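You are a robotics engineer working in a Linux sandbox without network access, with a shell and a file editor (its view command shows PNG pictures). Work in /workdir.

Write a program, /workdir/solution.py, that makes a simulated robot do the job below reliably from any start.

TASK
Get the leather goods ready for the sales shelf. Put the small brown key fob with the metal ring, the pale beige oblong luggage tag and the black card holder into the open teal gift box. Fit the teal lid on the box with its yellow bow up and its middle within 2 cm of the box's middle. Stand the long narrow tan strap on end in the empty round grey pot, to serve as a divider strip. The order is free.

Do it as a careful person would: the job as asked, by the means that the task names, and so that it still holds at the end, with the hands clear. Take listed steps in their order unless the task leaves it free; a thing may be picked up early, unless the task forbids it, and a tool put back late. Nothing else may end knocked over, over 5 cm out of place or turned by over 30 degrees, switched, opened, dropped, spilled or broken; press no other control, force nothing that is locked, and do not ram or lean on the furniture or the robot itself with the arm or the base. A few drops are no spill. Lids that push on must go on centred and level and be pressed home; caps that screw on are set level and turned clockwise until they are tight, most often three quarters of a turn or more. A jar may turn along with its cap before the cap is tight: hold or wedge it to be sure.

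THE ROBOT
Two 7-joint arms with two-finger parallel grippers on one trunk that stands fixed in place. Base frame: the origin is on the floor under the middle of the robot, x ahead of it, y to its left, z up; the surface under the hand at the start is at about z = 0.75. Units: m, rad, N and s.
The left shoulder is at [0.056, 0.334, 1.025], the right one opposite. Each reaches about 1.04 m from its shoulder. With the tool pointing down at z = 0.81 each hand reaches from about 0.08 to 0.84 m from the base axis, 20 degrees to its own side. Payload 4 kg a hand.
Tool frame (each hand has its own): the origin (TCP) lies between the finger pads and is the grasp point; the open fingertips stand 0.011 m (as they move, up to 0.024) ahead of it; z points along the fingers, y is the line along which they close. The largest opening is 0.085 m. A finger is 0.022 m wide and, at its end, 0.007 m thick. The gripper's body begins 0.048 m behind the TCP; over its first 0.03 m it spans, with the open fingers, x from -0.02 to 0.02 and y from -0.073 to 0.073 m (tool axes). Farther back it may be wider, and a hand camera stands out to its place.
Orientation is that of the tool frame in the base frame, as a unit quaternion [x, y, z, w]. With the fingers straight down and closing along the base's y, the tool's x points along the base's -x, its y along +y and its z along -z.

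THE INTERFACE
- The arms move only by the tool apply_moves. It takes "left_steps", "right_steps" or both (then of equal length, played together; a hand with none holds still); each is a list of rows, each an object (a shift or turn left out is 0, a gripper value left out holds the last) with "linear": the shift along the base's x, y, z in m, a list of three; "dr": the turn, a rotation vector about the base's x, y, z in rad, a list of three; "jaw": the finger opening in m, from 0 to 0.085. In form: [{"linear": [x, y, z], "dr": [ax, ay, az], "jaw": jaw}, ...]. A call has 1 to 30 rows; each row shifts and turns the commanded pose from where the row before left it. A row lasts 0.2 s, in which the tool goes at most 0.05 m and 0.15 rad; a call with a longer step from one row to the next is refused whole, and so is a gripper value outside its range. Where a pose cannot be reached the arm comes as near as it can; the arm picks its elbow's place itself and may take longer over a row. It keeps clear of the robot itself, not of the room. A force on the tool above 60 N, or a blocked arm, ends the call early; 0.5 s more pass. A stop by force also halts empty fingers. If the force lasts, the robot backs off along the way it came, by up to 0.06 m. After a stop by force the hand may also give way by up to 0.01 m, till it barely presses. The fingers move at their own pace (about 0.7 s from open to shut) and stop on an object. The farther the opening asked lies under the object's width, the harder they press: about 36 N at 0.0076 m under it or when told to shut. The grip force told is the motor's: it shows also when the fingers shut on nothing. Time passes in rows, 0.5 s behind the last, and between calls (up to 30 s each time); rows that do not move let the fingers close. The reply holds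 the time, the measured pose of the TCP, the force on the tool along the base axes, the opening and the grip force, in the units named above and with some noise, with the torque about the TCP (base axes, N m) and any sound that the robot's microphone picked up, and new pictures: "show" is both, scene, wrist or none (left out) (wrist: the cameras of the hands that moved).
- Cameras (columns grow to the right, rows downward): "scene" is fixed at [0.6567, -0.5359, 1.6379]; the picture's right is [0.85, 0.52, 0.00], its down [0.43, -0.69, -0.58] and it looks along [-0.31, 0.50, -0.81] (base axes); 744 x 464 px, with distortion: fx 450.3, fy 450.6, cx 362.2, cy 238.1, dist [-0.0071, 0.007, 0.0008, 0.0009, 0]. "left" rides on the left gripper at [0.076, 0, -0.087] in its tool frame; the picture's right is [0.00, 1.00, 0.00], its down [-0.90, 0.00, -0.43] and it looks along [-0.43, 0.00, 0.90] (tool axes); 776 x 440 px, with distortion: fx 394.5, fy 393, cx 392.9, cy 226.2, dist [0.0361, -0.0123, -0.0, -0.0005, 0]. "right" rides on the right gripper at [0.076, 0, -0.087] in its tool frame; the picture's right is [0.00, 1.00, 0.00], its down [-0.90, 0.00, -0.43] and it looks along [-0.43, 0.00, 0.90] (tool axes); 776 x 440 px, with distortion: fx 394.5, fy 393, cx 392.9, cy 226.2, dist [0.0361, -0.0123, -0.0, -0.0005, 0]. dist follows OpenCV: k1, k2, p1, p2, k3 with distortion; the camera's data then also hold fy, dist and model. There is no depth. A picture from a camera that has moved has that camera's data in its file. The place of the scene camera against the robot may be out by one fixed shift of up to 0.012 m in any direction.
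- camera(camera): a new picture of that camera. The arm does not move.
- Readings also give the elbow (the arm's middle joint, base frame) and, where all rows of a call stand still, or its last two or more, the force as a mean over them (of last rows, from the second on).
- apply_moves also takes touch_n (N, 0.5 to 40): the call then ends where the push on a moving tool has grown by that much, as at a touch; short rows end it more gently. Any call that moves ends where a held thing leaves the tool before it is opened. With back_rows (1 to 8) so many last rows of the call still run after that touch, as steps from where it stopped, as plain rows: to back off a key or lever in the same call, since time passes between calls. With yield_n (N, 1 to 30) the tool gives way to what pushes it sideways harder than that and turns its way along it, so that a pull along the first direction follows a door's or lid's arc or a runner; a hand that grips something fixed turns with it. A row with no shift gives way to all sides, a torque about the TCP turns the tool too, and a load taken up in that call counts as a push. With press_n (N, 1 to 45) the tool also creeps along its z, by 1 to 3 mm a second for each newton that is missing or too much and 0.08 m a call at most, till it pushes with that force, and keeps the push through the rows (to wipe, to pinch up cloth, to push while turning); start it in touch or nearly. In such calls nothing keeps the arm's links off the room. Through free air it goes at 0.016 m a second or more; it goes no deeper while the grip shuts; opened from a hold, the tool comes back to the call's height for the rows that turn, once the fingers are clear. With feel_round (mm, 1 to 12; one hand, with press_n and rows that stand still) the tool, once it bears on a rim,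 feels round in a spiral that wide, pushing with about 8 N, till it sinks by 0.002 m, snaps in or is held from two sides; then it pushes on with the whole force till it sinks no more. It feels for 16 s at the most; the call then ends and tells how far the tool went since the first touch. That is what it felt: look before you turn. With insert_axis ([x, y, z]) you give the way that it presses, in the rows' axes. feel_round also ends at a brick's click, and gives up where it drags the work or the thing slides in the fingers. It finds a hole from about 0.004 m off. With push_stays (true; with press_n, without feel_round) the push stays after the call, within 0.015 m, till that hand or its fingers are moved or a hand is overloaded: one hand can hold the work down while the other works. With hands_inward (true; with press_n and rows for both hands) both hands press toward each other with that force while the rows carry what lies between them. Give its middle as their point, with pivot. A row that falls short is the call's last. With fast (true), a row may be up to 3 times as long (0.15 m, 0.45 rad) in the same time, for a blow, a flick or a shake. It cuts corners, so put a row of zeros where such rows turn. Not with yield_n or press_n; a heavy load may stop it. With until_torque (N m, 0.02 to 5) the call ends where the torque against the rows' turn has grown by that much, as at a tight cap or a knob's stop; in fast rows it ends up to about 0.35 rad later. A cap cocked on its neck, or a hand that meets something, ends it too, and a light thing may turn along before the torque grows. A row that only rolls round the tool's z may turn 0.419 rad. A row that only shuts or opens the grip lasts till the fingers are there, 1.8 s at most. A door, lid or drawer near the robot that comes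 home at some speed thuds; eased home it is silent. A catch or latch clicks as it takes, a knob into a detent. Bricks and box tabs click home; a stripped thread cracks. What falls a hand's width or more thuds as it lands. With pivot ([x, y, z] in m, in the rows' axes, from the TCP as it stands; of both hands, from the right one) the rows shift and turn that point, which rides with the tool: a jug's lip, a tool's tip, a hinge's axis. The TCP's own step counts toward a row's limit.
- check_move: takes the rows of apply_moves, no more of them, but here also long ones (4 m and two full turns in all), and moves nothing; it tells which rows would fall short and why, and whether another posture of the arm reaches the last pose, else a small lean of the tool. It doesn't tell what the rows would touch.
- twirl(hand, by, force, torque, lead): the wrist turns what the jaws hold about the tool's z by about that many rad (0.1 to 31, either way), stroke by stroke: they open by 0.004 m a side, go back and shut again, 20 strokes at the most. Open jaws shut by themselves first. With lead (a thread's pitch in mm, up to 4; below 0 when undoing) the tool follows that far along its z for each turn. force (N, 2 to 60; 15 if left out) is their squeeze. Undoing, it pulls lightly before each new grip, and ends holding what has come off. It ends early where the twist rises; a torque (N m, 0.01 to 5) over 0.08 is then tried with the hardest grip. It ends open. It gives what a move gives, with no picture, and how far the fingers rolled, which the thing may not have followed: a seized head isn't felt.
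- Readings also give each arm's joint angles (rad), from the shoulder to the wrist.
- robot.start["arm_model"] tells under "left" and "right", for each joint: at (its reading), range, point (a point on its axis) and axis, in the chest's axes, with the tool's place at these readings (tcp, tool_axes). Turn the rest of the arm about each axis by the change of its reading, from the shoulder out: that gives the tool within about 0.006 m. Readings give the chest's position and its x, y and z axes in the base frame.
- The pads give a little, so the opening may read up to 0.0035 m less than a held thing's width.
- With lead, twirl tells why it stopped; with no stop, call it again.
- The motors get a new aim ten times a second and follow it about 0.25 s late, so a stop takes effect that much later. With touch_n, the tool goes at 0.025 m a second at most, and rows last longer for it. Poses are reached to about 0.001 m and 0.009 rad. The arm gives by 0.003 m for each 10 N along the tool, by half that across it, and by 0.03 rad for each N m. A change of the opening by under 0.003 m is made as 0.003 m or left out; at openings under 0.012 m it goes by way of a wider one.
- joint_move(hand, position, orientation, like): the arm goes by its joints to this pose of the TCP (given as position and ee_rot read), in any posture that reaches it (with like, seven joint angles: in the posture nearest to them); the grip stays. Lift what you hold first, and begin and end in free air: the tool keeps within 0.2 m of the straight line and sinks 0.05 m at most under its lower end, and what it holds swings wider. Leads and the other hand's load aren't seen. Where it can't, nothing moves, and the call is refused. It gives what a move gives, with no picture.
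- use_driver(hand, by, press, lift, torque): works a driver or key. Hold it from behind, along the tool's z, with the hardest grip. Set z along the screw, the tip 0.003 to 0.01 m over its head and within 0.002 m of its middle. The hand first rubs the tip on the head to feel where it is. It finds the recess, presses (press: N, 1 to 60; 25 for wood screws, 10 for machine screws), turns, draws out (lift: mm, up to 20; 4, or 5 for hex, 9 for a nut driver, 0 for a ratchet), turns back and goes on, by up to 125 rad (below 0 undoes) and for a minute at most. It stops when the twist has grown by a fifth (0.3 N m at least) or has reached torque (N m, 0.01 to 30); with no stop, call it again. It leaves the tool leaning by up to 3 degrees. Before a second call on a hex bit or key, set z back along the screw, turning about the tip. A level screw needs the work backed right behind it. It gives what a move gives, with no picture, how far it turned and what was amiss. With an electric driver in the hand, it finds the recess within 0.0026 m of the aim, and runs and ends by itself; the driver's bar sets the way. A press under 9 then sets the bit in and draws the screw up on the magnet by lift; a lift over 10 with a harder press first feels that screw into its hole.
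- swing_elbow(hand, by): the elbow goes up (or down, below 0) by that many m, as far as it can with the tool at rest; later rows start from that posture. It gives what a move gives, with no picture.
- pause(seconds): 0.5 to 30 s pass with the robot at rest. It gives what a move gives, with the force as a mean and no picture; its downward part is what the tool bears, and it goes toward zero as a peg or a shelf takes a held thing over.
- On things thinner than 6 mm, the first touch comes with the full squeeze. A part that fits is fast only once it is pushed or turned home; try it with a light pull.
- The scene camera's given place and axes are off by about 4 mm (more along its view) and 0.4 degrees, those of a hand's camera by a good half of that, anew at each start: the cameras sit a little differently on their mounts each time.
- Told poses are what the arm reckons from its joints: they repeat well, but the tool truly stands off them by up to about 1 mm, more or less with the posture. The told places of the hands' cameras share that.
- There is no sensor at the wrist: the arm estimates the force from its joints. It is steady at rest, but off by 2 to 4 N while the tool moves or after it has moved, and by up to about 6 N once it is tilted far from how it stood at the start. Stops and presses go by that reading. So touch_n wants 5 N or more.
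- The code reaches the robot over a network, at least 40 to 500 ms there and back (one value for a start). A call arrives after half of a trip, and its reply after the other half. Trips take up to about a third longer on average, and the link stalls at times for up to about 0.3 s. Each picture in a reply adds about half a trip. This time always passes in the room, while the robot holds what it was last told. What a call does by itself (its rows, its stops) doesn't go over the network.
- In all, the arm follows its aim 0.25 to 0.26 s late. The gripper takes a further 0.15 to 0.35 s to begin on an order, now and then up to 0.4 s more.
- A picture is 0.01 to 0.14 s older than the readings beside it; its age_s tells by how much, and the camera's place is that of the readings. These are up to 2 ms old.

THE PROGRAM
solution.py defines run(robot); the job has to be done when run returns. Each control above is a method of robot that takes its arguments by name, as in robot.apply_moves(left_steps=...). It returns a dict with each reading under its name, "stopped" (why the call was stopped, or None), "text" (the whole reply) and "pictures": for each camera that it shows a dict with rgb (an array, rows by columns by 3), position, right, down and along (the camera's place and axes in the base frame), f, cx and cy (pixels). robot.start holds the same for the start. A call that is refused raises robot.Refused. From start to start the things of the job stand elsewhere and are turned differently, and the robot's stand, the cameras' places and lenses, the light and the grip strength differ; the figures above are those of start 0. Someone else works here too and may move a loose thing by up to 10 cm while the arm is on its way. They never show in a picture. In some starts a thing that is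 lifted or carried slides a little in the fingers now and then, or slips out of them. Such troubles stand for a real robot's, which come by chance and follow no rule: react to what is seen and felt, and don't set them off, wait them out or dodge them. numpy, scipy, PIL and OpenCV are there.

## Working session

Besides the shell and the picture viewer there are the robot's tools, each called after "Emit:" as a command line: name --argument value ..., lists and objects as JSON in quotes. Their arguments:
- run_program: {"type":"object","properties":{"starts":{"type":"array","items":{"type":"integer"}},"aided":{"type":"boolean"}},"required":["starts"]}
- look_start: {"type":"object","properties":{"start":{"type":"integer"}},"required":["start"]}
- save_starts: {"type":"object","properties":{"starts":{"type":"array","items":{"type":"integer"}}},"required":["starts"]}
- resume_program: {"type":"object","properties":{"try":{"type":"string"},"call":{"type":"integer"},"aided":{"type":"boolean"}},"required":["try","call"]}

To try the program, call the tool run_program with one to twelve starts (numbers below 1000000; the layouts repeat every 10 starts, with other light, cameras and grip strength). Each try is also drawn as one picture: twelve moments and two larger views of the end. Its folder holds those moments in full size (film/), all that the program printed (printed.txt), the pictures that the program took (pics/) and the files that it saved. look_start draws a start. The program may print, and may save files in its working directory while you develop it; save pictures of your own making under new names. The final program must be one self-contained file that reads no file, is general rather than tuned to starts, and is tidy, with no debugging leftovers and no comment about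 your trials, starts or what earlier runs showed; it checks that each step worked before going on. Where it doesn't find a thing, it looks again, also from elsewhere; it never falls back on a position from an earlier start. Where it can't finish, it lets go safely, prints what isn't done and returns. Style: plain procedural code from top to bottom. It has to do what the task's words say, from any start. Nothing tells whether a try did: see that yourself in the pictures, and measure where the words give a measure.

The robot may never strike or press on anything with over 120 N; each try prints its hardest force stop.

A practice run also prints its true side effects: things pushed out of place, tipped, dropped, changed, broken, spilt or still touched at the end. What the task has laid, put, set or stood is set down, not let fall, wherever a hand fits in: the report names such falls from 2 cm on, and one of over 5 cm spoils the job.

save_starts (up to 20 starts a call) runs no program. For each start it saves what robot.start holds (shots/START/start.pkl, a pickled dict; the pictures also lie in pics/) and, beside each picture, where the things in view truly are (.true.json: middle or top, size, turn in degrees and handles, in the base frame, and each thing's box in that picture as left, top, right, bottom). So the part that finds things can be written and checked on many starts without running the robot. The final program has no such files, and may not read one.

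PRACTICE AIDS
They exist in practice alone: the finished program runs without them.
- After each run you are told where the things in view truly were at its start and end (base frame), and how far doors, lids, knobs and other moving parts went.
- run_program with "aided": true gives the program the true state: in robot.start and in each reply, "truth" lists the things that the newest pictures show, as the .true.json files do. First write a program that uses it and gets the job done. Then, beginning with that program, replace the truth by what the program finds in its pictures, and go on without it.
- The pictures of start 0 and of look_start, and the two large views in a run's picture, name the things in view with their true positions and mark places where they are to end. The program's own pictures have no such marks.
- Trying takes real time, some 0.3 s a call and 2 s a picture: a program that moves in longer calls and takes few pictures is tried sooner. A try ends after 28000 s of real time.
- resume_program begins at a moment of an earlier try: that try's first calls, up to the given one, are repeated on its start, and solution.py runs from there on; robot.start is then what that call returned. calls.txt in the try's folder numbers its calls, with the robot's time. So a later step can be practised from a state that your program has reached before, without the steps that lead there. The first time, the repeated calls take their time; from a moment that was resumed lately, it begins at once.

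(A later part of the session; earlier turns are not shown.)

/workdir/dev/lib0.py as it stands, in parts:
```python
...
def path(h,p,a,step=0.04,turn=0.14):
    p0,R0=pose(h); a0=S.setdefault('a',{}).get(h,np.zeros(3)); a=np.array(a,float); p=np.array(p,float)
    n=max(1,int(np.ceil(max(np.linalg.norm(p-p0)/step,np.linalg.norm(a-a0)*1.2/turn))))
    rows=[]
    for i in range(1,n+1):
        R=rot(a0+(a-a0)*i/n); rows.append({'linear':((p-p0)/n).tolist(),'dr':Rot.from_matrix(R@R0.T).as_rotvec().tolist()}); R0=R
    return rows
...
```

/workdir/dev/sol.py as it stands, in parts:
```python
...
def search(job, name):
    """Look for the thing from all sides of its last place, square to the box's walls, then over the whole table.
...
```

```bash
cd /workdir/runs && for r in 046_start*; do echo == $r; grep -E "INJECT|covers_rim|lies_in_box|= close_on|= take|> search|> make_room|STOP|SHORT|achieve|= lower|sight|Trace" $r/log.txt | cut -c1-170; done
```

```text
== 046_start180
   50   sight card holder (1 P(0.4680 0.3680 0.7500|124.7 -0.0 -0.0)) (0.8283 P(0.4686 0.3685 0.7500|125.9 -0.0 0.0))
   64   = lower  left [0.4685 0.3684 0.7677 2.177 -0 -0.035] 0.006 -> -0.001146
   68   = close_on  left card holder [0.4685 0.3684 0.7677 2.177 -0 -0.035] -> True
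   68   = take  card holder box -> left
   81   INJECT card holder [0.5494 0.0664 0.75] [0.0496 -0.0618 0] yaw 0.7397
   87  sight lid (0.6244 P(0.6452 -0.1156 0.7500|87.6 0.0 -0.0))
   87  = covers_rim   card holder -> True
   87  = lies_in_box  card holder -> False
   98   sight lid (0.875 P(0.6448 -0.1155 0.7500|87.7 -0.0 0.0))
   98   = covers_rim   card holder -> True
   98   sight card holder (0.913 P(0.5456 0.0655 0.8470|-118.7 0.0 -0.0))
   98   = take  card holder box -> None
  102  = covers_rim   card holder -> True
  102  = lies_in_box  card holder -> False
  109   = covers_rim   card holder -> True
  109   sight card holder (1 P(0.5454 0.0653 0.8470|-118.6 0.0 -0.0))
  118   = lower  left [0.5449 0.0656 0.8647 1.071 -0 0.035] 0.001 -> -0.001446
  122   = close_on  left card holder [0.5449 0.0656 0.8647 1.071 -0 0.035] -> True
  122   = take  card holder box -> left
  141   = lower  left [0.48 0.1089 0.7815 1.121 0 0] 0.014 -> -0.00564
  148  = lies_in_box  card holder -> True
  148  = achieve  card holder box   -> True
  156   sight luggage tag (0.9531 P(0.4472 -0.1267 0.7500|122.0 -0.0 0.0))
  169   = lower  left [0.4472 -0.1267 0.7657 2.13 -0 -0] 0.006 -> -4.439e-05
  173   = close_on  left luggage tag [0.4472 -0.1267 0.7657 2.13 -0 -0] -> True
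  173   = take  luggage tag box -> left
  180    = move  left [0.4817 0.1081 0.8844 2.693 0 0] -> False STOP stopped in row 24 (left hand): the held thing left the tool; the commanded pose is now the measured o
  187  = lies_in_box  luggage tag -> True
  187  = achieve  luggage tag box   -> True
  194   sight key fob (0.9394 P(0.5721 0.2494 0.7500|-170.4 -0.0 -0.0)) (0.7251 P(0.5729 0.2497 0.7500|8.2 0.0 0.0))
  206   = lower  left [0.5721 0.2494 0.7731 0.1675 0 -0] 0.006 -> -0.0002249
  211   = close_on  left key fob [0.5721 0.2494 0.7731 0.1675 0 -0] -> True
  211   = take  key fob box -> left
  224   INJECT key fob [0.4461 0.0382 0.75] [-0.0566 -0.0542 0] yaw -0.8133
  230  = covers_rim   key fob -> True
  230  = lies_in_box  key fob -> False
  238   = covers_rim   key fob -> True
  238   sight key fob (0.5768 P(0.4465 0.0387 0.8470|156.6 0.0 -0.0)) (0.6592 P(0.4465 0.0368 0.8470|-25.2 -0.0 0.0))
  238   = take  key fob box -> None
  242  sight lid (0.6389 P(0.6444 -0.1153 0.7500|87.7 -0.0 -0.0))
  242  = covers_rim   key fob -> True
  242  = lies_in_box  key fob -> False
  250   = covers_rim   key fob -> True
  250   sight key fob (0.6098 P(0.4461 0.0371 0.8470|152.1 0.0 0.0)) (0.9394 P(0.4467 0.0368 0.8470|-26.5 0.0 -0.0))
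  258   = lower  left [0.4467 0.0368 0.8701 2.679 -0 -0] 0.001 -> -0.001025
  263   = close_on  left key fob [0.4467 0.0368 0.8701 2.679 -0 -0] -> True
  263   = take  key fob box -> left
  281   = lower  left [0.4829 0.1093 0.7878 2.692 0 0] 0.014 -> -0.0009579
  287  = lies_in_box  key fob -> True
  287  = achieve  key fob box   -> True
== 046_start181
   44   sight card holder (0.9899 P(0.3530 0.3726 0.7500|3.4 -0.0 -0.0))
   44   > make_room  left card holder
   57    = lower  left [0.3677 0.3843 0.7782 1.575 0 0] 0.008 -> -3.64e-05
   63   = take  card holder box -> None
   70   sight card holder (0.9798 P(0.3853 0.4038 0.7500|3.4 0.0 -0.0))
   82   = lower  left [0.3853 0.4032 0.7677 3.2 -0 0.035] 0.006 -> -0.0005455
   86   = close_on  left card holder [0.3853 0.4032 0.7677 3.2 -0 0.035] -> True
   86   = take  card holder box -> left
   96   INJECT card holder [0.5818 0.0297 0.75] [0.0586 -0.0502 0] yaw 3.126
  102  = covers_rim   card holder -> True
  102  = lies_in_box  card holder -> False
  110   = covers_rim   card holder -> True
  110   sight card holder (0.9469 P(0.5803 0.0301 0.8470|2.0 0.0 -0.0))
  110   = take  card holder box -> None
  113  = covers_rim   card holder -> True
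  113  = lies_in_box  card holder -> False
  123   sight lid (0.6291 P(0.5485 -0.1294 0.7500|169.4 -0.0 -0.0)) (0.6234 P(0.5485 -0.1294 0.7500|-10.6 0.0 0.0))
  123   = covers_rim   card holder -> True
  123   sight card holder (0.8696 P(0.5801 0.0299 0.8470|2.0 0.0 -0.0))
  129   = lower  left [0.5801 0.0293 0.8647 0.0343 0 -0.035] 0.001 -> -0.0001454
  133   = close_on  left card holder [0.5801 0.0293 0.8647 0.0343 0 -0.035] -> True
  133   = take  card holder box -> left
  151   = lower  left [0.5223 0.0765 0.7826 0.836 0 0] 0.014 -> -0.007408
  158  = lies_in_box  card holder -> True
  158  = achieve  card holder box   -> True
  164   sight luggage tag (1 P(0.5022 -0.2555 0.7500|119.1 0.0 -0.0))
  164   > make_room  right luggage tag
  178    = lower  right [0.5143 -0.2664 0.7772 -1.861 0 0] 0.008 -> -0.0001365
  185   = take  luggage tag box -> None
  191   sight luggage tag (1 P(0.5480 -0.3007 0.7500|119.6 0.0 0.0))
  204   = lower  right [0.548 -0.3007 0.7657 -1.054 -0 0] 0.006 -> 5.551e-05
  208   = close_on  right luggage tag [0.548 -0.3007 0.7657 -1.054 -0 0] -> True
  208   = take  luggage tag box -> right
  220   INJECT luggage tag [0.5776 0.1258 0.75] [0.0607 0.0456 0] yaw 0.4596
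  227  = covers_rim   luggage tag -> True
  227  = lies_in_box  luggage tag -> False
  235   = covers_rim   luggage tag -> True
  235   sight luggage tag (0.6641 P(0.5773 0.1255 0.8470|29.5 0.0 0.0))
  235   = take  luggage tag box -> None
  238  = covers_rim   luggage tag -> True
  238  = lies_in_box  luggage tag -> False
  246   = covers_rim   luggage tag -> True
  246   sight luggage tag (0.6719 P(0.5773 0.1256 0.8470|29.5 -0.0 -0.0))
  254   = lower  left [0.5773 0.1256 0.8627 0.5154 -0 0] 0.001 -> -0.0009447
  258   = close_on  left luggage tag [0.5773 0.1256 0.8627 0.5154 -0 0] -> True
  258   = take  luggage tag box -> left
  274   = lower  left [0.5211 0.0778 0.7814 0.8363 0 0] 0.014 -> -0.001955
  280  = lies_in_box  luggage tag -> True
  280  = achieve  luggage tag box   -> True
  287   sight key fob (0.9394 P(0.3841 0.2856 0.7500|132.8 0.0 -0.0)) (0.6592 P(0.3847 0.2851 0.7500|-47.4 0.0 0.0))
  298   = lower  left [0.3841 0.2856 0.7731 2.318 0 0] 0.006 -> -0.0001249
  299   = close_on  left key fob [0.3841 0.2856 0.7731 2.318 0 0] -> False
  299   = take  key fob box -> None
  313   sight key fob (0.9091 P(0.3698 0.2303 0.7500|127.1 -0.0 0.0)) (0.6263 P(0.3702 0.2297 0.7500|-53.1 0.0 0.0))
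  313   = take  key fob box -> None
  329   sight key fob (0.8788 P(0.3698 0.2304 0.7500|127.0 -0.0 0.0)) (0.6592 P(0.3702 0.2298 0.7500|-53.1 0.0 -0.0))
  344   = lower  left [0.3698 0.2304 0.7731 2.216 -0 -0] 0.006 -> -0.0002249
  348   = close_on  left key fob [0.3698 0.2304 0.7731 2.216 -0 -0] -> True
  348   = take  key fob box -> left
  357   INJECT key fob [0.4667 0.0215 0.75] [-0.0534 0.0565 0] yaw 3.813
  363  = covers_rim   key fob -> True
  363  = lies_in_box  key fob -> False
  375   sight lid (0.8611 P(0.5489 -0.1292 0.7500|169.6 -0.0 -0.0)) (0.8681 P(0.5489 -0.1292 0.7500|-10.4 0.0 0.0))
  375   = covers_rim   key fob -> True
  375   sight key fob (0.6757 P(0.4674 0.0211 0.8470|131.2 0.0 -0.0)) (0.5274 P(0.4677 0.0205 0.8470|-44.2 -0.0 -0.0))
  375   = take  key fob box -> None
  378  = covers_rim   key fob -> True
  378  = lies_in_box  key fob -> False
  385   = covers_rim   key fob -> True
  385   sight key fob (0.857 P(0.4673 0.0214 0.8470|131.7 -0.0 0.0)) (0.6539 P(0.4680 0.0209 0.8470|-51.0 0.0 -0.0))
  393   = lower  left [0.4673 0.0214 0.8701 2.299 -0 -0] 0.001 -> -0.001725
  397   = close_on  left key fob [0.4673 0.0214 0.8701 2.299 -0 -0] -> True
  397   = take  key fob box -> left
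  413   = lower  left [0.5214 0.0791 0.7878 2.41 0 0] 0.014 -> -0.001156
  419  = lies_in_box  key fob -> True
  419  = achieve  key fob box   -> True
== 046_start184
   47   sight card holder (1 P(0.3487 0.1846 0.7500|-163.4 0.0 -0.0))
   60   = lower  left [0.3485 0.1851 0.7677 0.2891 -0 0.035] 0.006 -> -0.0003455
   64   = close_on  left card holder [0.3485 0.1851 0.7677 0.2891 -0 0.035] -> True
   64   = take  card holder box -> left
   74   INJECT card holder [0.4394 0.0263 0.75] [0.0483 0.0448 0] yaw 0.3539
   79  = covers_rim   card holder -> True
   79  = lies_in_box  card holder -> False
   87   = covers_rim   card holder -> True
   87   sight card holder (0.9179 P(0.4393 0.0258 0.8470|-148.2 -0.0 -0.0))
   87   = take  card holder box -> None
   90  = covers_rim   card holder -> True
   90  = lies_in_box  card holder -> False
   98   = covers_rim   card holder -> True
   98   sight card holder (0.8344 P(0.4395 0.0258 0.8470|-148.1 -0.0 -0.0))
  106   = lower  left [0.4392 0.0263 0.8647 0.5569 0 0.035] 0.001 -> -0.0009453
  110   = close_on  left card holder [0.4392 0.0263 0.8647 0.5569 0 0.035] -> True
  110   = take  card holder box -> left
  127   = lower  left [0.3993 -0.0273 0.7822 0.9649 0 0] 0.014 -> -0.007458
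  134  = lies_in_box  card holder -> True
  134  = achieve  card holder box   -> True
  144   sight luggage tag (0.9375 P(0.5243 -0.1455 0.7500|130.3 -0.0 0.0))
  156   = lower  right [0.5243 -0.1455 0.7657 -4.01 -0 -0] 0.006 -> 0.0009554
  160   = close_on  right luggage tag [0.5243 -0.1455 0.7657 -4.01 -0 -0] -> True
  160   = take  luggage tag box -> right
  164    = move  right [0.4039 -0.0267 0.8844 -3.717 0 0] -> False STOP stopped in row 16 (right hand): the held thing left the tool; the commanded pose is now the measur
  171  = lies_in_box  luggage tag -> True
  171  = achieve  luggage tag box   -> True
  180   sight key fob (0.9394 P(0.4282 0.2905 0.7500|-93.1 -0.0 0.0)) (0.7087 P(0.4283 0.2912 0.7500|86.5 0.0 0.0))
  191   = lower  left [0.4282 0.2905 0.7731 1.518 0 0] 0.006 -> -0.0001249
  195   = close_on  left key fob [0.4282 0.2905 0.7731 1.518 0 0] -> True
  195   = take  key fob box -> left
  208   INJECT key fob [0.3551 -0.0925 0.75] [-0.0579 -0.0547 -0] yaw -0.6763
  214  = covers_rim   key fob -> True
  214  = lies_in_box  key fob -> False
  222   sight lid (0.5417 P(0.5107 -0.3058 0.7500|3.9 0.0 0.0))
  222   = covers_rim   key fob -> True
  222   sight key fob (0.5768 P(0.3573 -0.0914 0.8470|-29.4 -0.0 -0.0)) (0.6629 P(0.3563 -0.0918 0.8470|153.0 0.0 0.0))
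  222   = take  key fob box -> None
  226  = covers_rim   key fob -> True
  226  = lies_in_box  key fob -> False
  234   = covers_rim   key fob -> True
  234   sight key fob (0.5933 P(0.3572 -0.0914 0.8470|-31.0 0.0 0.0)) (0.8134 P(0.3562 -0.0916 0.8470|152.7 0.0 0.0))
  242   = lower  right [0.3562 -0.0916 0.8701 -0.4771 -0 0] 0.001 -> -0.000925
  247   = close_on  right key fob [0.3562 -0.0916 0.8701 -0.4771 -0 0] -> True
  247   = take  key fob box -> right
  263   = lower  right [0.4041 -0.0244 0.7878 -0.5871 0 0] 0.014 -> 0.000135
  270  = lies_in_box  key fob -> True
  270  = achieve  key fob box   -> True
== 046_start186
   46   sight card holder (0.9899 P(0.3740 0.1575 0.7500|52.0 -0.0 -0.0))
   58   = lower  left [0.3745 0.1572 0.7677 0.9077 -0 -0.035] 0.006 -> -0.001546
   63   = close_on  left card holder [0.3745 0.1572 0.7677 0.9077 -0 -0.035] -> True
   63   = take  card holder box -> left
   72   INJECT card holder [0.5854 0.0504 0.75] [0.0461 -0.0507 -0] yaw 0.8622
   77  = covers_rim   card holder -> True
   77  = lies_in_box  card holder -> False
   84   = covers_rim   card holder -> True
   84   sight card holder (0.9697 P(0.5852 0.0518 0.8470|50.1 0.0 -0.0))
   84   = take  card holder box -> None
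   87  > search  box
   93  sight lid (0.5146 P(0.5297 -0.1233 0.7500|-174.4 0.0 0.0))
   93  = covers_rim   card holder -> True
   93  = lies_in_box  card holder -> False
  103   = covers_rim   card holder -> True
  103   sight card holder (0.9495 P(0.5854 0.0516 0.8470|50.0 -0.0 -0.0))
  111   = lower  left [0.5858 0.0512 0.8647 0.8735 -0 -0.035] 0.001 -> -0.001446
  115   = close_on  left card holder [0.5858 0.0512 0.8647 0.8735 -0 -0.035] -> True
  115   = take  card holder box -> left
  131   = lower  left [0.5409 0.099 0.7818 0.7856 0 0] 0.014 -> -0.006761
  138  = lies_in_box  card holder -> True
  138  = achieve  card holder box   -> True
  146   sight luggage tag (1 P(0.4235 -0.3580 0.7500|154.0 0.0 -0.0)) (0.5312 P(0.4239 -0.3581 0.7500|-23.0 0.0 0.0))
  159   = lower  right [0.4235 -0.358 0.7657 -3.595 0 0] 0.006 -> -0.000344
  163   = close_on  right luggage tag [0.4235 -0.358 0.7657 -3.595 0 0] -> True
  163   = take  luggage tag box -> right
  175   INJECT luggage tag [0.5892 0.0515 0.75] [0.05 -0.049 0] yaw 1.273
  181  = covers_rim   luggage tag -> True
  181  = lies_in_box  luggage tag -> False
  192   = covers_rim   luggage tag -> True
  192   sight luggage tag (0.8203 P(0.5893 0.0525 0.8470|73.0 -0.0 -0.0))
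  192   = take  luggage tag box -> None
  195  = covers_rim   luggage tag -> True
  195  = lies_in_box  luggage tag -> False
  203   = covers_rim   luggage tag -> True
  203   sight luggage tag (0.625 P(0.5895 0.0523 0.8470|72.9 -0.0 0.0))
  211   = lower  left [0.5895 0.0523 0.8627 1.272 -0 -0] 0.001 -> -0.001945
  216   = close_on  left luggage tag [0.5895 0.0523 0.8627 1.272 -0 -0] -> True
  216   = take  luggage tag box -> left
  231   = lower  left [0.5393 0.1007 0.7814 0.786 0 0] 0.014 -> -0.004361
  238  = lies_in_box  luggage tag -> True
  238  = achieve  luggage tag box   -> True
  248   sight key fob (0.5768 P(0.4476 0.4398 0.7500|-4.3 -0.0 -0.0)) (0.9394 P(0.4467 0.4398 0.7500|175.7 0.0 0.0))
  259   = lower  left [0.4467 0.4398 0.7731 3.067 0 -0] 0.006 -> -0.0003249
  263   = close_on  left key fob [0.4467 0.4398 0.7731 3.067 0 -0] -> True
  263   = take  key fob box -> left
  274   INJECT key fob [0.483 0.1539 0.75] [-0.0563 0.0538 0] yaw 3.934
  280  = covers_rim   key fob -> True
  280  = lies_in_box  key fob -> False
  289   = covers_rim   key fob -> True
  289   sight key fob (0.9394 P(0.4814 0.1537 0.8470|46.0 -0.0 0.0)) (0.6592 P(0.4807 0.1533 0.8470|-131.2 0.0 0.0))
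  289   = take  key fob box -> None
  292  = covers_rim   key fob -> True
  292  = lies_in_box  key fob -> False
  299   = covers_rim   key fob -> True
  299   sight key fob (0.9394 P(0.4813 0.1535 0.8470|46.0 -0.0 -0.0)) (0.6427 P(0.4807 0.1531 0.8470|-133.4 0.0 0.0))
  307   = lower  left [0.4813 0.1535 0.8701 0.8036 -0 0] 0.001 -> -0.002125
  311   = close_on  left key fob [0.4813 0.1535 0.8701 0.8036 -0 0] -> True
  311   = take  key fob box -> left
  327   = lower  left [0.5405 0.0996 0.7878 0.785 0 0] 0.014 -> -0.0007599
  333  = lies_in_box  key fob -> True
  333  = achieve  key fob box   -> True
```

```bash
cd /workdir/runs && python - <<'E'
import glob,re,os
tot={}
for f in sorted(glob.glob('*/log.txt')):
    run=os.path.dirname(f)
    if run[:3] not in ('017','022','031','038','046','034','035','036','040','042','043'): continue
    L=open(f).read().split('\n'); name=None; rows=None
    for k,l in enumerate(L):
        m=re.search(r'= close_on +(\w+) (.*?) \[',l)
        if m: name=m.group(2)
        m=re.search(r'path (\w+) (\d+) rows',l)
        if m: rows=int(m.group(2))-1; tot[name]=tot.get(name,0)+1; pl=l
        m=re.search(r'stopped in row (\d+).*left the tool',l)
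        if m: print(run,name,'row',m.group(1),'of',rows, re.search(r'\[.*?\]',l).group(0), L[k+1].strip()[:40])
print(tot)
E
grep -B3 -A3 "left the tool" 046_start184/log.txt 046_start180/log.txt | cut -c1-330
```

```text
017_start100 None row 21 of 25 [0.4842 0.1125 0.8863 2.717 0 0] 100    off [0.5 -0 -1]
017_start100 None row 10 of 24 [0.482 0.1102 0.8844 2.694 0 0] 162    off [-5.5 -183.4 0.4]
017_start101 None row 9 of 23 [0.5181 0.0771 0.8861 2.432 0 0] 87    off [-33.3 279.1 -0]
017_start101 None row 21 of 29 [0.5203 0.0764 0.8844 -0.7329 0 0] 201    off [113.7 4.7 -1.1]
017_start101 None row 8 of 17 [0.5213 0.0762 0.8844 -0.7347 0 0] 334    off [118 -1.1 0.1]
017_start101 None row 17 of 17 [0.5209 0.0769 0.8844 -0.7317 0 0] 414    off [-0.7 -0.2 -0.4]
017_start103 None row 9 of 21 [0.5413 0.1488 0.7945 0.8052 0 0] 79   = lower  left [0.5413 0.1488 0.7825
017_start105 None row 27 of 27 [0.5381 0.0982 0.8863 2.358 0 0] 71    off [0.3 0.3 -0.4]
017_start106 None row 7 of 21 [0.5406 0.1 0.8859 0.7896 0 0] 84    off [-162.5 39.4 -0.2]
017_start106 None row 13 of 21 [0.5415 0.1009 0.8862 0.7697 0 0] 120    off [-92 -0.4 -0.4]
017_start106 None row 9 of 26 [0.4968 0.0493 0.8844 -3.926 0 0] 280    off [-100.9 -274.4 -0.4]
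017_start106 None row 12 of 23 [0.4968 0.0493 0.8844 -0.784 0 0] 325    off [-119.9 -88.1 0]
017_start106 None row 18 of 18 [0.4953 0.0483 0.8844 2.364 0 0] 411    off [0.2 0.6 -0.1]
017_start106 None row 10 of 22 [0.7267 -0.2334 0.9651 -2.955 1.193 0] 573    off [-117.3 3.7 -156.5]
017_start109 None row 11 of 11 [0.44 -0.2 0.8853 -4.048 0 -0] 126     off [-3.2 -33.7 0.2]
017_start109 None row 13 of 24 [0.5905 0.1499 0.8844 2.354 0 0] 208    off [-154 -83.9 -0.2]
022_start134 luggage tag row 10 of 19 [0.4023 -0.0288 0.8844 -3.718 0 0] 112    off [128 13.6 -0.1]
022_start134 luggage tag row 8 of 16 [0.4016 -0.0288 0.8844 -0.5812 0 0] 154    off [110.3 22.2 0]
022_start135 luggage tag row 23 of 30 [0.5409 0.0996 0.8844 -0.7847 0 0] 151    off [0.2 -58.2 -0.4]
022_start135 strap row 13 of 27 [0.5373 -0.3659 0.9618 -1.681 1.268 0] 424    off [-124.9 235.7 -153.2]
022_start138 strap row 9 of 23 [0.5986 -0.2162 0.9673 -2.293 1.114 0] 301    off [-164.5 46.2 -157.8]
022_start139 luggage tag row 13 of 25 [0.5904 0.1502 0.8844 2.358 0 0] 167    off [-190.4 -103 -0.3]
022_start139 strap row 8 of 25 [0.5964 -0.2991 0.9648 -1.247 1.111 0] 368    off [-133.4 271.2 -155.6]
031_start140 luggage tag row 6 of 26 [0.4839 0.111 0.8844 -0.4447 0 0] 154    off [-22.9 -325.6 -2]
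031_start142 card holder row 23 of 27 [0.5873 0.1022 0.8858 3.939 0 0] 69    off [-0.6 0.3 -0.2]
031_start142 luggage tag row 17 of 21 [0.59 0.0995 0.8844 0.7815 0 0] 108    off [-0.7 0.5 0]
031_start144 card holder row 3 of 18 [0.4031 -0.0244 0.7946 1.025 0 0] 75   = lower  left [0.4031 -0.0244 0.782
031_start145 key fob row 15 of 29 [0.5397 0.1007 0.8908 3.929 0 0] 254    off [-19.4 184 -0.7]
031_start148 card holder row 16 of 22 [0.3302 0.0519 0.8864 2.636 0 0] 75    off [-4.8 13.6 -0.5]
031_start148 luggage tag row 7 of 22 [0.3286 0.0483 0.8844 -0.5099 0 0] 205    off [135.6 -316.8 0.8]
031_start148 strap row 6 of 25 [0.597 -0.2206 0.9652 -4.694 1.107 0] 401    off [-204.1 13.7 -155.5]
031_start149 luggage tag row 7 of 24 [0.5905 0.1511 0.8844 2.357 0 0] 202    off [-161.2 -296.8 -0.3]
031_start149 luggage tag row 11 of 24 [0.5905 0.1511 0.8844 2.357 0 0] 249    off [-187.9 -161.6 -0.3]
035_start156 strap row 8 of 25 [0.731 -0.2327 0.9603 -3.855 1.273 0] 78    off [-300 -17.4 -168.8]
046_start180 luggage tag row 24 of 24 [0.4817 0.1081 0.8844 2.693 0 0] 180    off [-0.3 1.2 -0.1]
046_start184 luggage tag row 16 of 19 [0.4039 -0.0267 0.8844 -3.717 0 0] 164    off [-0.3 -0.2 -0.5]
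{None: 63, 'card holder': 28, 'luggage tag': 36, 'key fob': 29, 'lid': 20, 'strap': 81, 'upturned card holder': 1}
046_start184/log.txt-  160   = take  luggage tag box -> right
046_start184/log.txt-  160   > bring
046_start184/log.txt-  160    path right 20 rows [0.52 -0.15 0.88 -4.01 -0] [0.58 -0.04 0.88 -4.35 -0] [0.52 -0 0.88 -4.5 0] [0.4 -0.03 0.88 -4.5 0] .. [0.4 -0.03 0.88 -3.72 0]
046_start184/log.txt:  164    = move  right [0.4039 -0.0267 0.8844 -3.717 0 0] -> False STOP stopped in row 16 (right hand): the held thing left the tool; the commanded pose is now the measured one [0.4036 -0.0269 0.8839 -4.208 -0.0017 -0.001]
046_start184/log.txt-  164    off [-0.3 -0.2 -0.5]
046_start184/log.txt-  164   < bring -> None
046_start184/log.txt-  164  < pack -> None
--
046_start180/log.txt-  173   = take  luggage tag box -> left
046_start180/log.txt-  173   > bring
046_start180/log.txt-  173    path left 25 rows [0.45 -0.13 0.88 2.13 -0] [0.48 -0.06 0.88 2.8 -0] [0.52 -0 0.88 3.48 0] [0.48 0.11 0.88 3.48 0] .. [0.48 0.11 0.88 2.69 0]
046_start180/log.txt:  180    = move  left [0.4817 0.1081 0.8844 2.693 0 0] -> False STOP stopped in row 24 (left hand): the held thing left the tool; the commanded pose is now the measured one [0.4814 0.1093 0.8843 2.692 0 -0]
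046_start180/log.txt-  180    off [-0.3 1.2 -0.1]
046_start180/log.txt-  180   < bring -> None
046_start180/log.txt-  180  < pack -> None
```

```bash
cd /workdir && cp dev/sol.py dev/sol_v12.py && cp dev/sol.py solution.py && awk 'length>120' solution.py | wc -l && (python -m pyflakes solution.py 2>&1 | head -3); grep -n "open(\|truth\|pickle\|import " solution.py | grep -v is_open
```

```text
0
python3.13: No module named pyflakes
2:from contextlib import suppress
4:import cv2
5:import numpy as np
6:from scipy.optimize import least_squares
7:from scipy.spatial.transform import Rotation
```

Emit:
run_program --starts '[540,541,542,543,544,545,546,547,548,549]'

```text
start 540: the program ran to its end; ended at 452 s after 241 calls; force stops 0; side effects: none; picture: runs/047_start540/film.png
truly, at the start (base frame, m): leather key fob middle [0.583, 0.253, 0.753], turned -170.0 degrees; gift box top [0.482, 0.11, 0.754], turned -161.0 degrees; leather luggage tag middle [0.448, -0.125, 0.751], turned 32.0 degrees; plain card holder middle [0.461, 0.365, 0.753], turned 125.0 degrees; box lid middle [0.645, -0.113, 0.776], turned -92.0 degrees; gift box middle [0.482, 0.11, 0.798], turned -161.0 degrees; leather strap middle [0.505, -0.003, 0.751], turned 85.0 degrees; brush pot middle [0.492, -0.356, 0.792], turned -87.0 degrees; rivet press lever middle [0.828, 0.334, 1.039], turned to -0.0 degrees (shut 0.0, open 55.0); rivet press ram middle [0.79, 0.3, 0.895], slid to -0.0 (shut 0.0, open 0.026); brown whisker middle [0.688, 0.205, 0.756], turned -62.0 degrees; brown whisker middle [0.694, 0.155, 0.756], turned 74.0 degrees; brown nose middle [0.701, 0.181, 0.755], turned 96.0 degrees; brown cat holder middle [0.693, 0.18, 0.753], turned 96.0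 degrees
truly, at the end (base frame, m): leather key fob middle [0.485, 0.12, 0.766], turned -116.0 degrees; gift box top [0.482, 0.11, 0.754], turned -161.0 degrees; leather luggage tag middle [0.482, 0.109, 0.761], turned 64.0 degrees; plain card holder middle [0.484, 0.11, 0.757], turned -116.0 degrees; box lid middle [0.482, 0.11, 0.847], turned -70.0 degrees; gift box middle [0.482, 0.11, 0.798], turned -161.0 degrees; leather strap middle [0.501, -0.339, 0.818], turned 155.0 degrees; brush pot top [0.492, -0.356, 0.754], turned -87.0 degrees; brush pot middle [0.492, -0.356, 0.792], turned -87.0 degrees
truly, parts that move: rivet press lever turns from 0 (shut) to 55 (open) degrees: -0 at the start, -0 to -0 on the way, -0 at the end; rivet press ram slides from 0 (shut) to 26 (open) mm: -0 at the start, -0 to -0 on the way, -0 at the end
The goods are in the closed box and the strap stands in the pot.

start 541: the program ran to its end; ended at 487 s after 270 calls; force stops 0; side effects: none; picture: runs/047_start541/film.png
truly, at the start (base frame, m): leather key fob middle [0.391, 0.277, 0.753], turned 133.0 degrees; gift box top [0.52, 0.077, 0.754], turned 3.0 degrees; leather luggage tag middle [0.503, -0.256, 0.751], turned -151.0 degrees; plain card holder middle [0.352, 0.381, 0.753], turned 3.0 degrees; box lid middle [0.548, -0.129, 0.776], turned -10.0 degrees; gift box middle [0.52, 0.077, 0.798], turned 3.0 degrees; leather strap middle [0.381, -0.004, 0.751], turned -54.0 degrees; brush pot top [0.442, -0.331, 0.754], turned -12.0 degrees; rivet press lever middle [0.778, 0.334, 1.039], turned to -0.0 degrees (shut 0.0, open 55.0); rivet press ram middle [0.74, 0.3, 0.895], slid to -0.0 (shut 0.0, open 0.026); brown whisker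 middle [0.638, 0.205, 0.756], turned -62.0 degrees; brush pot middle [0.442, -0.331, 0.792], turned -12.0 degrees; brown whisker middle [0.644, 0.155, 0.756], turned 74.0 degrees; brown nose middle [0.651, 0.181, 0.755], turned 96.0 degrees; brown cat holder middle [0.643, 0.18, 0.753], turned 96.0 degrees; crooked brown whisker middle [0.659, 0.209, 0.756], turned 144.0 degrees
truly, at the end (base frame, m): leather key fob middle [0.527, 0.071, 0.765], turned 139.0 degrees; gift box top [0.52, 0.077, 0.754], turned 3.0 degrees; leather luggage tag middle [0.531, 0.084, 0.761], turned -137.0 degrees; plain card holder middle [0.514, 0.081, 0.757], turned 45.0 degrees; box lid middle [0.519, 0.077, 0.847], turned -87.0 degrees; gift box middle [0.52, 0.077, 0.798], turned 3.0 degrees; leather strap middle [0.445, -0.313, 0.818], turned 176.0 degrees; brush pot top [0.442, -0.331, 0.754], turned -12.0 degrees; brush pot middle [0.442, -0.331, 0.792], turned -12.0 degrees; nylon mallet middle [0.693, 0.414, 0.77], turned -1.0 degrees
truly, parts that move: rivet press lever turns from 0 (shut) to 55 (open) degrees: -0 at the start, -0 to -0 on the way, -0 at the end; rivet press ram slides from 0 (shut) to 26 (open) mm: -0 at the start, -0 to -0 on the way, -0 at the end
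The goods are in the closed box and the strap stands in the pot.

start 542: the program ran to its end; ended at 454 s after 275 calls; force stops 0; side effects: none; picture: runs/047_start542/film.png
truly, at the start (base frame, m): leather key fob middle [0.386, 0.355, 0.753], turned 179.0 degrees; gift box top [0.59, 0.1, 0.754], turned 90.0 degrees; leather luggage tag middle [0.434, -0.137, 0.751], turned -45.0 degrees; plain card holder middle [0.523, 0.244, 0.753], turned -88.0 degrees; box lid middle [0.612, -0.141, 0.776], turned 179.0 degrees; gift box middle [0.59, 0.1, 0.798], turned 90.0 degrees; leather strap middle [0.402, 0.027, 0.751], turned -10.0 degrees; brush pot top [0.457, -0.386, 0.754], turned -147.0 degrees; brush pot middle [0.457, -0.386, 0.792], turned -147.0 degrees; rivet press lever middle [0.828, 0.334, 1.039], turned to -0.0 degrees (shut 0.0, open 55.0)
truly, at the end (base frame, m): leather key fob middle [0.598, 0.09, 0.766], turned 135.0 degrees; gift box top [0.591, 0.1, 0.754], turned 90.0 degrees; leather luggage tag middle [0.589, 0.101, 0.761], turned -135.0 degrees; plain card holder middle [0.596, 0.095, 0.757], turned -134.0 degrees; box lid middle [0.591, 0.099, 0.847], turned 180.0 degrees; gift box middle [0.591, 0.1, 0.798], turned 90.0 degrees; leather strap middle [0.456, -0.367, 0.818], turned 5.0 degrees; brush pot top [0.457, -0.386, 0.754], turned -147.0 degrees; brush pot middle [0.457, -0.386, 0.792], turned -147.0 degrees
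truly, parts that move: rivet press lever turns from 0 (shut) to 55 (open) degrees: -0 at the start, -0 to -0 on the way, -0 at the end; rivet press ram slides from 0 (shut) to 26 (open) mm: -0 at the start, -0 to -0 on the way, -0 at the end
The goods are in the closed box and the strap stands in the pot.

start 543: the program ran to its end; ended at 332 s after 197 calls; force stops 0; side effects: none; picture: runs/047_start543/film.png
truly, at the start (base frame, m): leather key fob middle [0.365, 0.418, 0.753], turned 142.0 degrees; gift box top [0.54, 0.15, 0.754], turned 90.0 degrees; leather luggage tag middle [0.372, -0.369, 0.751], turned -63.0 degrees; plain card holder middle [0.413, 0.268, 0.753], turned 84.0 degrees; box lid middle [0.452, -0.074, 0.776], turned 14.0 degrees; gift box middle [0.54, 0.15, 0.798], turned 90.0 degrees; leather strap middle [0.348, -0.026, 0.751], turned 158.0 degrees; brush pot top [0.7, -0.2, 0.754], turned 50.0 degrees; rivet press ram middle [0.74, 0.35, 0.895], slid to -0.0 (shut 0.0, open 0.026); rivet press lever middle [0.778, 0.384, 1.039], turned to -0.0 degrees (shut 0.0, open 55.0); brown whisker middle [0.638, 0.254, 0.756], turned -62.0 degrees; brown whisker middle [0.644, 0.205, 0.756], turned 74.0 degrees; brown nose middle [0.651, 0.231, 0.755], turned 96.0 degrees; brown cat holder middle [0.644, 0.23, 0.753], turned 96.0 degrees; crooked brown whisker middle [0.659, 0.259, 0.756], turned 144.0 degrees; brown whisker middle [0.663, 0.207, 0.756], turned -62.0 degrees
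truly, at the end (base frame, m): box lid middle [0.541, 0.151, 0.847], turned 90.0 degrees; gift box middle [0.541, 0.15, 0.798], turned 90.0 degrees; leather strap middle [0.711, -0.216, 0.818], turned 34.0 degrees; brush pot top [0.7, -0.2, 0.754], turned 49.0 degrees; rivet press lever middle [0.778, 0.384, 1.039], turned to -0.0 degrees (shut 0.0, open 55.0); rivet press ram middle [0.74, 0.35, 0.895], slid to -0.0 (shut 0.0, open 0.026)
truly, parts that move: rivet press ram slides from 0 (shut) to 26 (open) mm: -0 at the start, -0 to -0 on the way, -0 at the end; rivet press lever turns from 0 (shut) to 55 (open) degrees: -0 at the start, -0 to -0 on the way, -0 at the end
The goods are in the closed box and the strap stands in the pot.

start 544: the program ran to its end; ended at 332 s after 196 calls; force stops 0; side effects: none; picture: runs/047_start544/film.png
truly, at the start (base frame, m): leather key fob middle [0.429, 0.302, 0.753], turned -93.0 degrees; gift box top [0.402, -0.028, 0.754], turned 12.0 degrees; leather luggage tag middle [0.522, -0.145, 0.751], turned -140.0 degrees; plain card holder middle [0.351, 0.177, 0.753], turned -163.0 degrees; box lid middle [0.507, -0.305, 0.776], turned 4.0 degrees; gift box middle [0.402, -0.028, 0.798], turned 12.0 degrees; leather strap middle [0.31, -0.159, 0.751], turned 75.0 degrees; brush pot top [0.377, -0.283, 0.754], turned 0.0 degrees; brush pot middle [0.377, -0.283, 0.792], turned 0.0 degrees; rivet press lever middle [0.728, 0.284, 1.039], turned to -0.0 degrees (shut 0.0, open 55.0)
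truly, at the end (base frame, m): leather key fob middle [0.409, -0.019, 0.766], turned -123.0 degrees; gift box top [0.401, -0.029, 0.754], turned 12.0 degrees; leather luggage tag middle [0.401, -0.028, 0.761], turned -123.0 degrees; plain card holder middle [0.407, -0.033, 0.757], turned -122.0 degrees; box lid middle [0.403, -0.029, 0.847], turned 12.0 degrees; gift box middle [0.401, -0.029, 0.798], turned 12.0 degrees; leather strap middle [0.372, -0.263, 0.818], turned 16.0 degrees; brush pot top [0.377, -0.282, 0.754], turned 0.0 degrees; brush pot middle [0.377, -0.282, 0.792], turned 0.0 degrees; nylon mallet middle [0.643, 0.364, 0.77], turned -1.0 degrees
truly, parts that move: rivet press lever turns from 0 (shut) to 55 (open) degrees: -0 at the start, -0 to -0 on the way, -0 at the end; rivet press ram slides from 0 (shut) to 26 (open) mm: -0 at the start, -0 to -0 on the way, -0 at the end; hot stamp ram slides from 0 (shut) to 26 (open) mm: -0 at the start, -0 to -0 on the way, -0 at the end
The goods are in the closed box and the strap stands in the pot.

start 545: the program ran to its end; ended at 393 s after 227 calls; force stops 0; side effects: none; picture: runs/047_start545/film.png
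truly, at the start (base frame, m): leather key fob middle [0.528, 0.438, 0.753], turned -65.0 degrees; gift box top [0.54, 0.1, 0.754], turned 90.0 degrees; leather luggage tag middle [0.452, -0.377, 0.751], turned -155.0 degrees; plain card holder middle [0.431, 0.335, 0.753], turned -86.0 degrees; box lid middle [0.433, -0.219, 0.776], turned -154.0 degrees; gift box middle [0.54, 0.1, 0.798], turned 90.0 degrees; leather strap middle [0.408, 0.155, 0.751], turned 19.0 degrees; brush pot top [0.537, -0.367, 0.754], turned -84.0 degrees; brush pot middle [0.537, -0.367, 0.792], turned -84.0 degrees; rivet press lever middle [0.778, 0.334, 1.039], turned to -0.0 degrees (shut 0.0, open 55.0); rivet press ram middle [0.74, 0.3, 0.895], slid to -0.0 (shut 0.0, open 0.026); brown whisker middle [0.638, 0.204, 0.756], turned -62.0 degrees; brown whisker middle [0.644, 0.155, 0.756], turned 74.0 degrees; brown nose middle [0.651, 0.181, 0.755], turned 96.0 degrees; brown cat holder middle [0.644, 0.18, 0.753], turned 96.0 degrees; crooked brown whisker middle [0.659, 0.209, 0.756], turned 144.0 degrees
truly, at the end (base frame, m): box lid middle [0.54, 0.101, 0.847], turned -180.0 degrees; gift box middle [0.54, 0.1, 0.798], turned 90.0 degrees; leather strap middle [0.529, -0.351, 0.817], turned 28.0 degrees; brush pot top [0.537, -0.367, 0.754], turned -84.0 degrees; brush pot middle [0.537, -0.367, 0.792], turned -84.0 degrees; rivet press lever middle [0.778, 0.334, 1.039], turned to -0.0 degrees (shut 0.0, open 55.0); rivet press ram middle [0.74, 0.3, 0.895], slid to -0.0 (shut 0.0, open 0.026); nylon mallet middle [0.693, 0.413, 0.77], turned -1.0 degrees
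truly, parts that move: rivet press lever turns from 0 (shut) to 55 (open) degrees: -0 at the start, -0 to -0 on the way, -0 at the end; rivet press ram slides from 0 (shut) to 26 (open) mm: -0 at the start, -0 to -0 on the way, -0 at the end; hot stamp ram slides from 0 (shut) to 26 (open) mm: -0 at the start, -0 to -0 on the way, -0 at the end
The goods are in the closed box and the strap stands in the pot.

start 546: the program ran to its end; ended at 410 s after 236 calls; force stops 0; side effects: none; picture: runs/047_start546/film.png
truly, at the start (base frame, m): leather key fob middle [0.46, 0.438, 0.753], turned 176.0 degrees; gift box top [0.54, 0.1, 0.754], turned 90.0 degrees; leather luggage tag middle [0.424, -0.359, 0.751], turned -116.0 degrees; plain card holder middle [0.369, 0.162, 0.753], turned 52.0 degrees; box lid middle [0.53, -0.124, 0.776], turned -174.0 degrees; gift box middle [0.54, 0.1, 0.798], turned 90.0 degrees; leather strap middle [0.368, -0.12, 0.751], turned -81.0 degrees; brush pot top [0.73, -0.232, 0.754], turned -107.0 degrees; rivet press lever middle [0.778, 0.334, 1.039], turned to -0.0 degrees (shut 0.0, open 55.0); rivet press ram middle [0.74, 0.3, 0.895], slid to -0.0 (shut 0.0, open 0.026); brown whisker middle [0.638, 0.204, 0.756], turned -62.0 degrees; crooked brown whisker middle [0.659, 0.209, 0.756], turned 144.0 degrees; brown nose middle [0.651, 0.181, 0.755], turned 96.0 degrees; brown whisker middle [0.644, 0.155, 0.756], turned 74.0 degrees; brown cat holder middle [0.644, 0.18, 0.753], turned 96.0 degrees; brush pot middle [0.73, -0.232, 0.792], turned -107.0 degrees
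truly, at the end (base frame, m): leather key fob middle [0.55, 0.092, 0.765], turned 136.0 degrees; gift box top [0.54, 0.101, 0.754], turned 90.0 degrees; leather luggage tag middle [0.539, 0.1, 0.761], turned -135.0 degrees; plain card holder middle [0.533, 0.104, 0.757], turned 82.0 degrees; box lid middle [0.54, 0.102, 0.847], turned 180.0 degrees; gift box middle [0.54, 0.101, 0.798], turned 90.0 degrees; leather strap middle [0.735, -0.212, 0.818], turned 169.0 degrees; brush pot top [0.73, -0.231, 0.754], turned -106.0 degrees; rivet press lever middle [0.778, 0.334, 1.039], turned to -0.0 degrees (shut 0.0, open 55.0); rivet press ram middle [0.74, 0.3, 0.895], slid to -0.0 (shut 0.0, open 0.026); nylon mallet middle [0.693, 0.413, 0.77], turned -1.0 degrees
truly, parts that move: rivet press lever turns from 0 (shut) to 55 (open) degrees: -0 at the start, -0 to -0 on the way, -0 at the end; rivet press ram slides from 0 (shut) to 26 (open) mm: -0 at the start, -0 to -0 on the way, -0 at the end; hot stamp lever turns from 0 (shut) to 55 (open) degrees: -0 at the start, -0 to -0 on the way, -0 at the end; hot stamp ram slides from 0 (shut) to 26 (open) mm: -0 at the start, -0 to -0 on the way, -0 at the end
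The goods are in the closed box and the strap stands in the pot.

start 547: the program ran to its end; ended at 346 s after 193 calls; force stops 0; side effects: none; picture: runs/047_start547/film.png
truly, at the start (base frame, m): leather key fob middle [0.581, 0.233, 0.753], turned -30.0 degrees; gift box top [0.59, 0.1, 0.754], turned 90.0 degrees; leather luggage tag middle [0.576, -0.4, 0.751], turned 101.0 degrees; plain card holder middle [0.417, 0.386, 0.753], turned 37.0 degrees; box lid middle [0.685, -0.242, 0.776], turned 175.0 degrees; gift box middle [0.59, 0.1, 0.798], turned 90.0 degrees; leather strap middle [0.435, -0.058, 0.751], turned -10.0 degrees; brush pot top [0.433, -0.318, 0.754], turned -129.0 degrees; brush pot middle [0.433, -0.318, 0.792], turned -129.0 degrees; rivet press lever middle [0.828, 0.334, 1.039], turned to -0.0 degrees (shut 0.0, open 55.0); rivet press ram middle [0.79, 0.3, 0.895], slid to -0.0 (shut 0.0, open 0.026)
truly, at the end (base frame, m): leather key fob middle [0.578, 0.106, 0.766], turned -43.0 degrees; gift box top [0.59, 0.101, 0.754], turned 90.0 degrees; leather luggage tag middle [0.592, 0.102, 0.761], turned 136.0 degrees; plain card holder middle [0.586, 0.106, 0.757], turned 46.0 degrees; box lid middle [0.59, 0.102, 0.847], turned -180.0 degrees; gift box middle [0.59, 0.101, 0.798], turned 90.0 degrees; leather strap middle [0.442, -0.336, 0.818], turned 25.0 degrees; brush pot top [0.433, -0.318, 0.754], turned -129.0 degrees; brush pot middle [0.433, -0.318, 0.792], turned -129.0 degrees
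truly, parts that move: rivet press lever turns from 0 (shut) to 55 (open) degrees: -0 at the start, -0 to -0 on the way, -0 at the end; rivet press ram slides from 0 (shut) to 26 (open) mm: -0 at the start, -0 to -0 on the way, -0 at the end
The goods are in the closed box and the strap stands in the pot.

start 548: the program ran to its end; ended at 408 s after 247 calls; force stops 0; side effects: none; picture: runs/047_start548/film.png
truly, at the start (base frame, m): leather key fob middle [0.443, 0.379, 0.753], turned 62.0 degrees; gift box top [0.328, 0.048, 0.754], turned 16.0 degrees; leather luggage tag middle [0.483, -0.307, 0.751], turned 66.0 degrees; plain card holder middle [0.329, 0.264, 0.753], turned 149.0 degrees; box lid middle [0.518, -0.011, 0.776], turned -32.0 degrees; gift box middle [0.328, 0.048, 0.798], turned 16.0 degrees; leather strap middle [0.322, -0.155, 0.751], turned 80.0 degrees; brush pot top [0.596, -0.218, 0.754], turned 146.0 degrees; rivet press lever middle [0.728, 0.334, 1.039], turned to -0.0 degrees (shut 0.0, open 55.0); rivet press ram middle [0.69, 0.3, 0.895], slid to -0.0 (shut 0.0, open 0.026); brush pot middle [0.596, -0.218, 0.792], turned 146.0 degrees; brown whisker middle [0.588, 0.204, 0.756], turned -62.0 degrees; brown whisker middle [0.594, 0.155, 0.756], turned 74.0 degrees; brown nose middle [0.601, 0.181, 0.755], turned 96.0 degrees; brown cat holder middle [0.594, 0.18, 0.753], turned 96.0 degrees; crooked brown whisker middle [0.609, 0.209, 0.756], turned 144.0 degrees
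truly, at the end (base frame, m): leather key fob middle [0.323, 0.04, 0.767], turned 61.0 degrees; gift box top [0.328, 0.048, 0.754], turned 16.0 degrees; leather luggage tag middle [0.327, 0.049, 0.761], turned 62.0 degrees; plain card holder middle [0.32, 0.053, 0.757], turned -180.0 degrees; box lid middle [0.328, 0.048, 0.847], turned -74.0 degrees; gift box middle [0.328, 0.048, 0.798], turned 16.0 degrees; leather strap middle [0.596, -0.236, 0.817], turned 176.0 degrees; brush pot top [0.596, -0.218, 0.754], turned 146.0 degrees; rivet press lever middle [0.728, 0.334, 1.039], turned to -0.0 degrees (shut 0.0, open 55.0); rivet press ram middle [0.69, 0.3, 0.895], slid to -0.0 (shut 0.0, open 0.026); nylon mallet middle [0.643, 0.413, 0.77], turned -1.0 degrees; brush pot middle [0.596, -0.218, 0.792], turned 146.0 degrees; hot stamp press middle [0.672, 0.535, 0.862], turned 90.0 degrees; brown whisker middle [0.588, 0.204, 0.756], turned -62.0 degrees
truly, parts that move: rivet press lever turns from 0 (shut) to 55 (open) degrees: -0 at the start, -0 to -0 on the way, -0 at the end; rivet press ram slides from 0 (shut) to 26 (open) mm: -0 at the start, -0 to -0 on the way, -0 at the end; hot stamp ram slides from 0 (shut) to 26 (open) mm: -0 at the start, -0 to -0 on the way, -0 at the end
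The goods are in the closed box and the strap stands in the pot.

start 549: the program ran to its end; ended at 341 s after 192 calls; force stops 0; side effects: none; picture: runs/047_start549/film.png
truly, at the start (base frame, m): leather key fob middle [0.393, 0.31, 0.753], turned -132.0 degrees; gift box top [0.59, 0.15, 0.754], turned 90.0 degrees; leather luggage tag middle [0.392, -0.376, 0.751], turned 38.0 degrees; plain card holder middle [0.41, 0.185, 0.753], turned -54.0 degrees; box lid middle [0.558, -0.055, 0.776], turned -4.0 degrees; gift box middle [0.59, 0.15, 0.798], turned 90.0 degrees; leather strap middle [0.44, 0.071, 0.751], turned 98.0 degrees; brush pot middle [0.597, -0.3, 0.792], turned 61.0 degrees; brown whisker middle [0.688, 0.254, 0.756], turned -62.0 degrees; brown whisker middle [0.694, 0.205, 0.756], turned 74.0 degrees; brown nose middle [0.701, 0.231, 0.755], turned 96.0 degrees; brown cat holder middle [0.694, 0.23, 0.753], turned 96.0 degrees; crooked brown whisker middle [0.709, 0.259, 0.756], turned 144.0 degrees; brown whisker middle [0.713, 0.207, 0.756], turned -62.0 degrees; rivet press ram middle [0.79, 0.35, 0.895], slid to -0.0 (shut 0.0, open 0.026)
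truly, at the end (base frame, m): box lid middle [0.59, 0.15, 0.847], turned 90.0 degrees; gift box middle [0.59, 0.15, 0.798], turned 90.0 degrees; leather strap middle [0.595, -0.281, 0.817], turned 3.0 degrees; brush pot middle [0.597, -0.3, 0.792], turned 61.0 degrees
truly, parts that move: rivet press ram slides from 0 (shut) to 26 (open) mm: -0 at the start, -0 to -0 on the way, -0 at the end; rivet press lever turns from 0 (shut) to 55 (open) degrees: -0 at the start, -0 to -0 on the way, -0 at the end
The goods are in the closed box and the strap stands in the pot.
```

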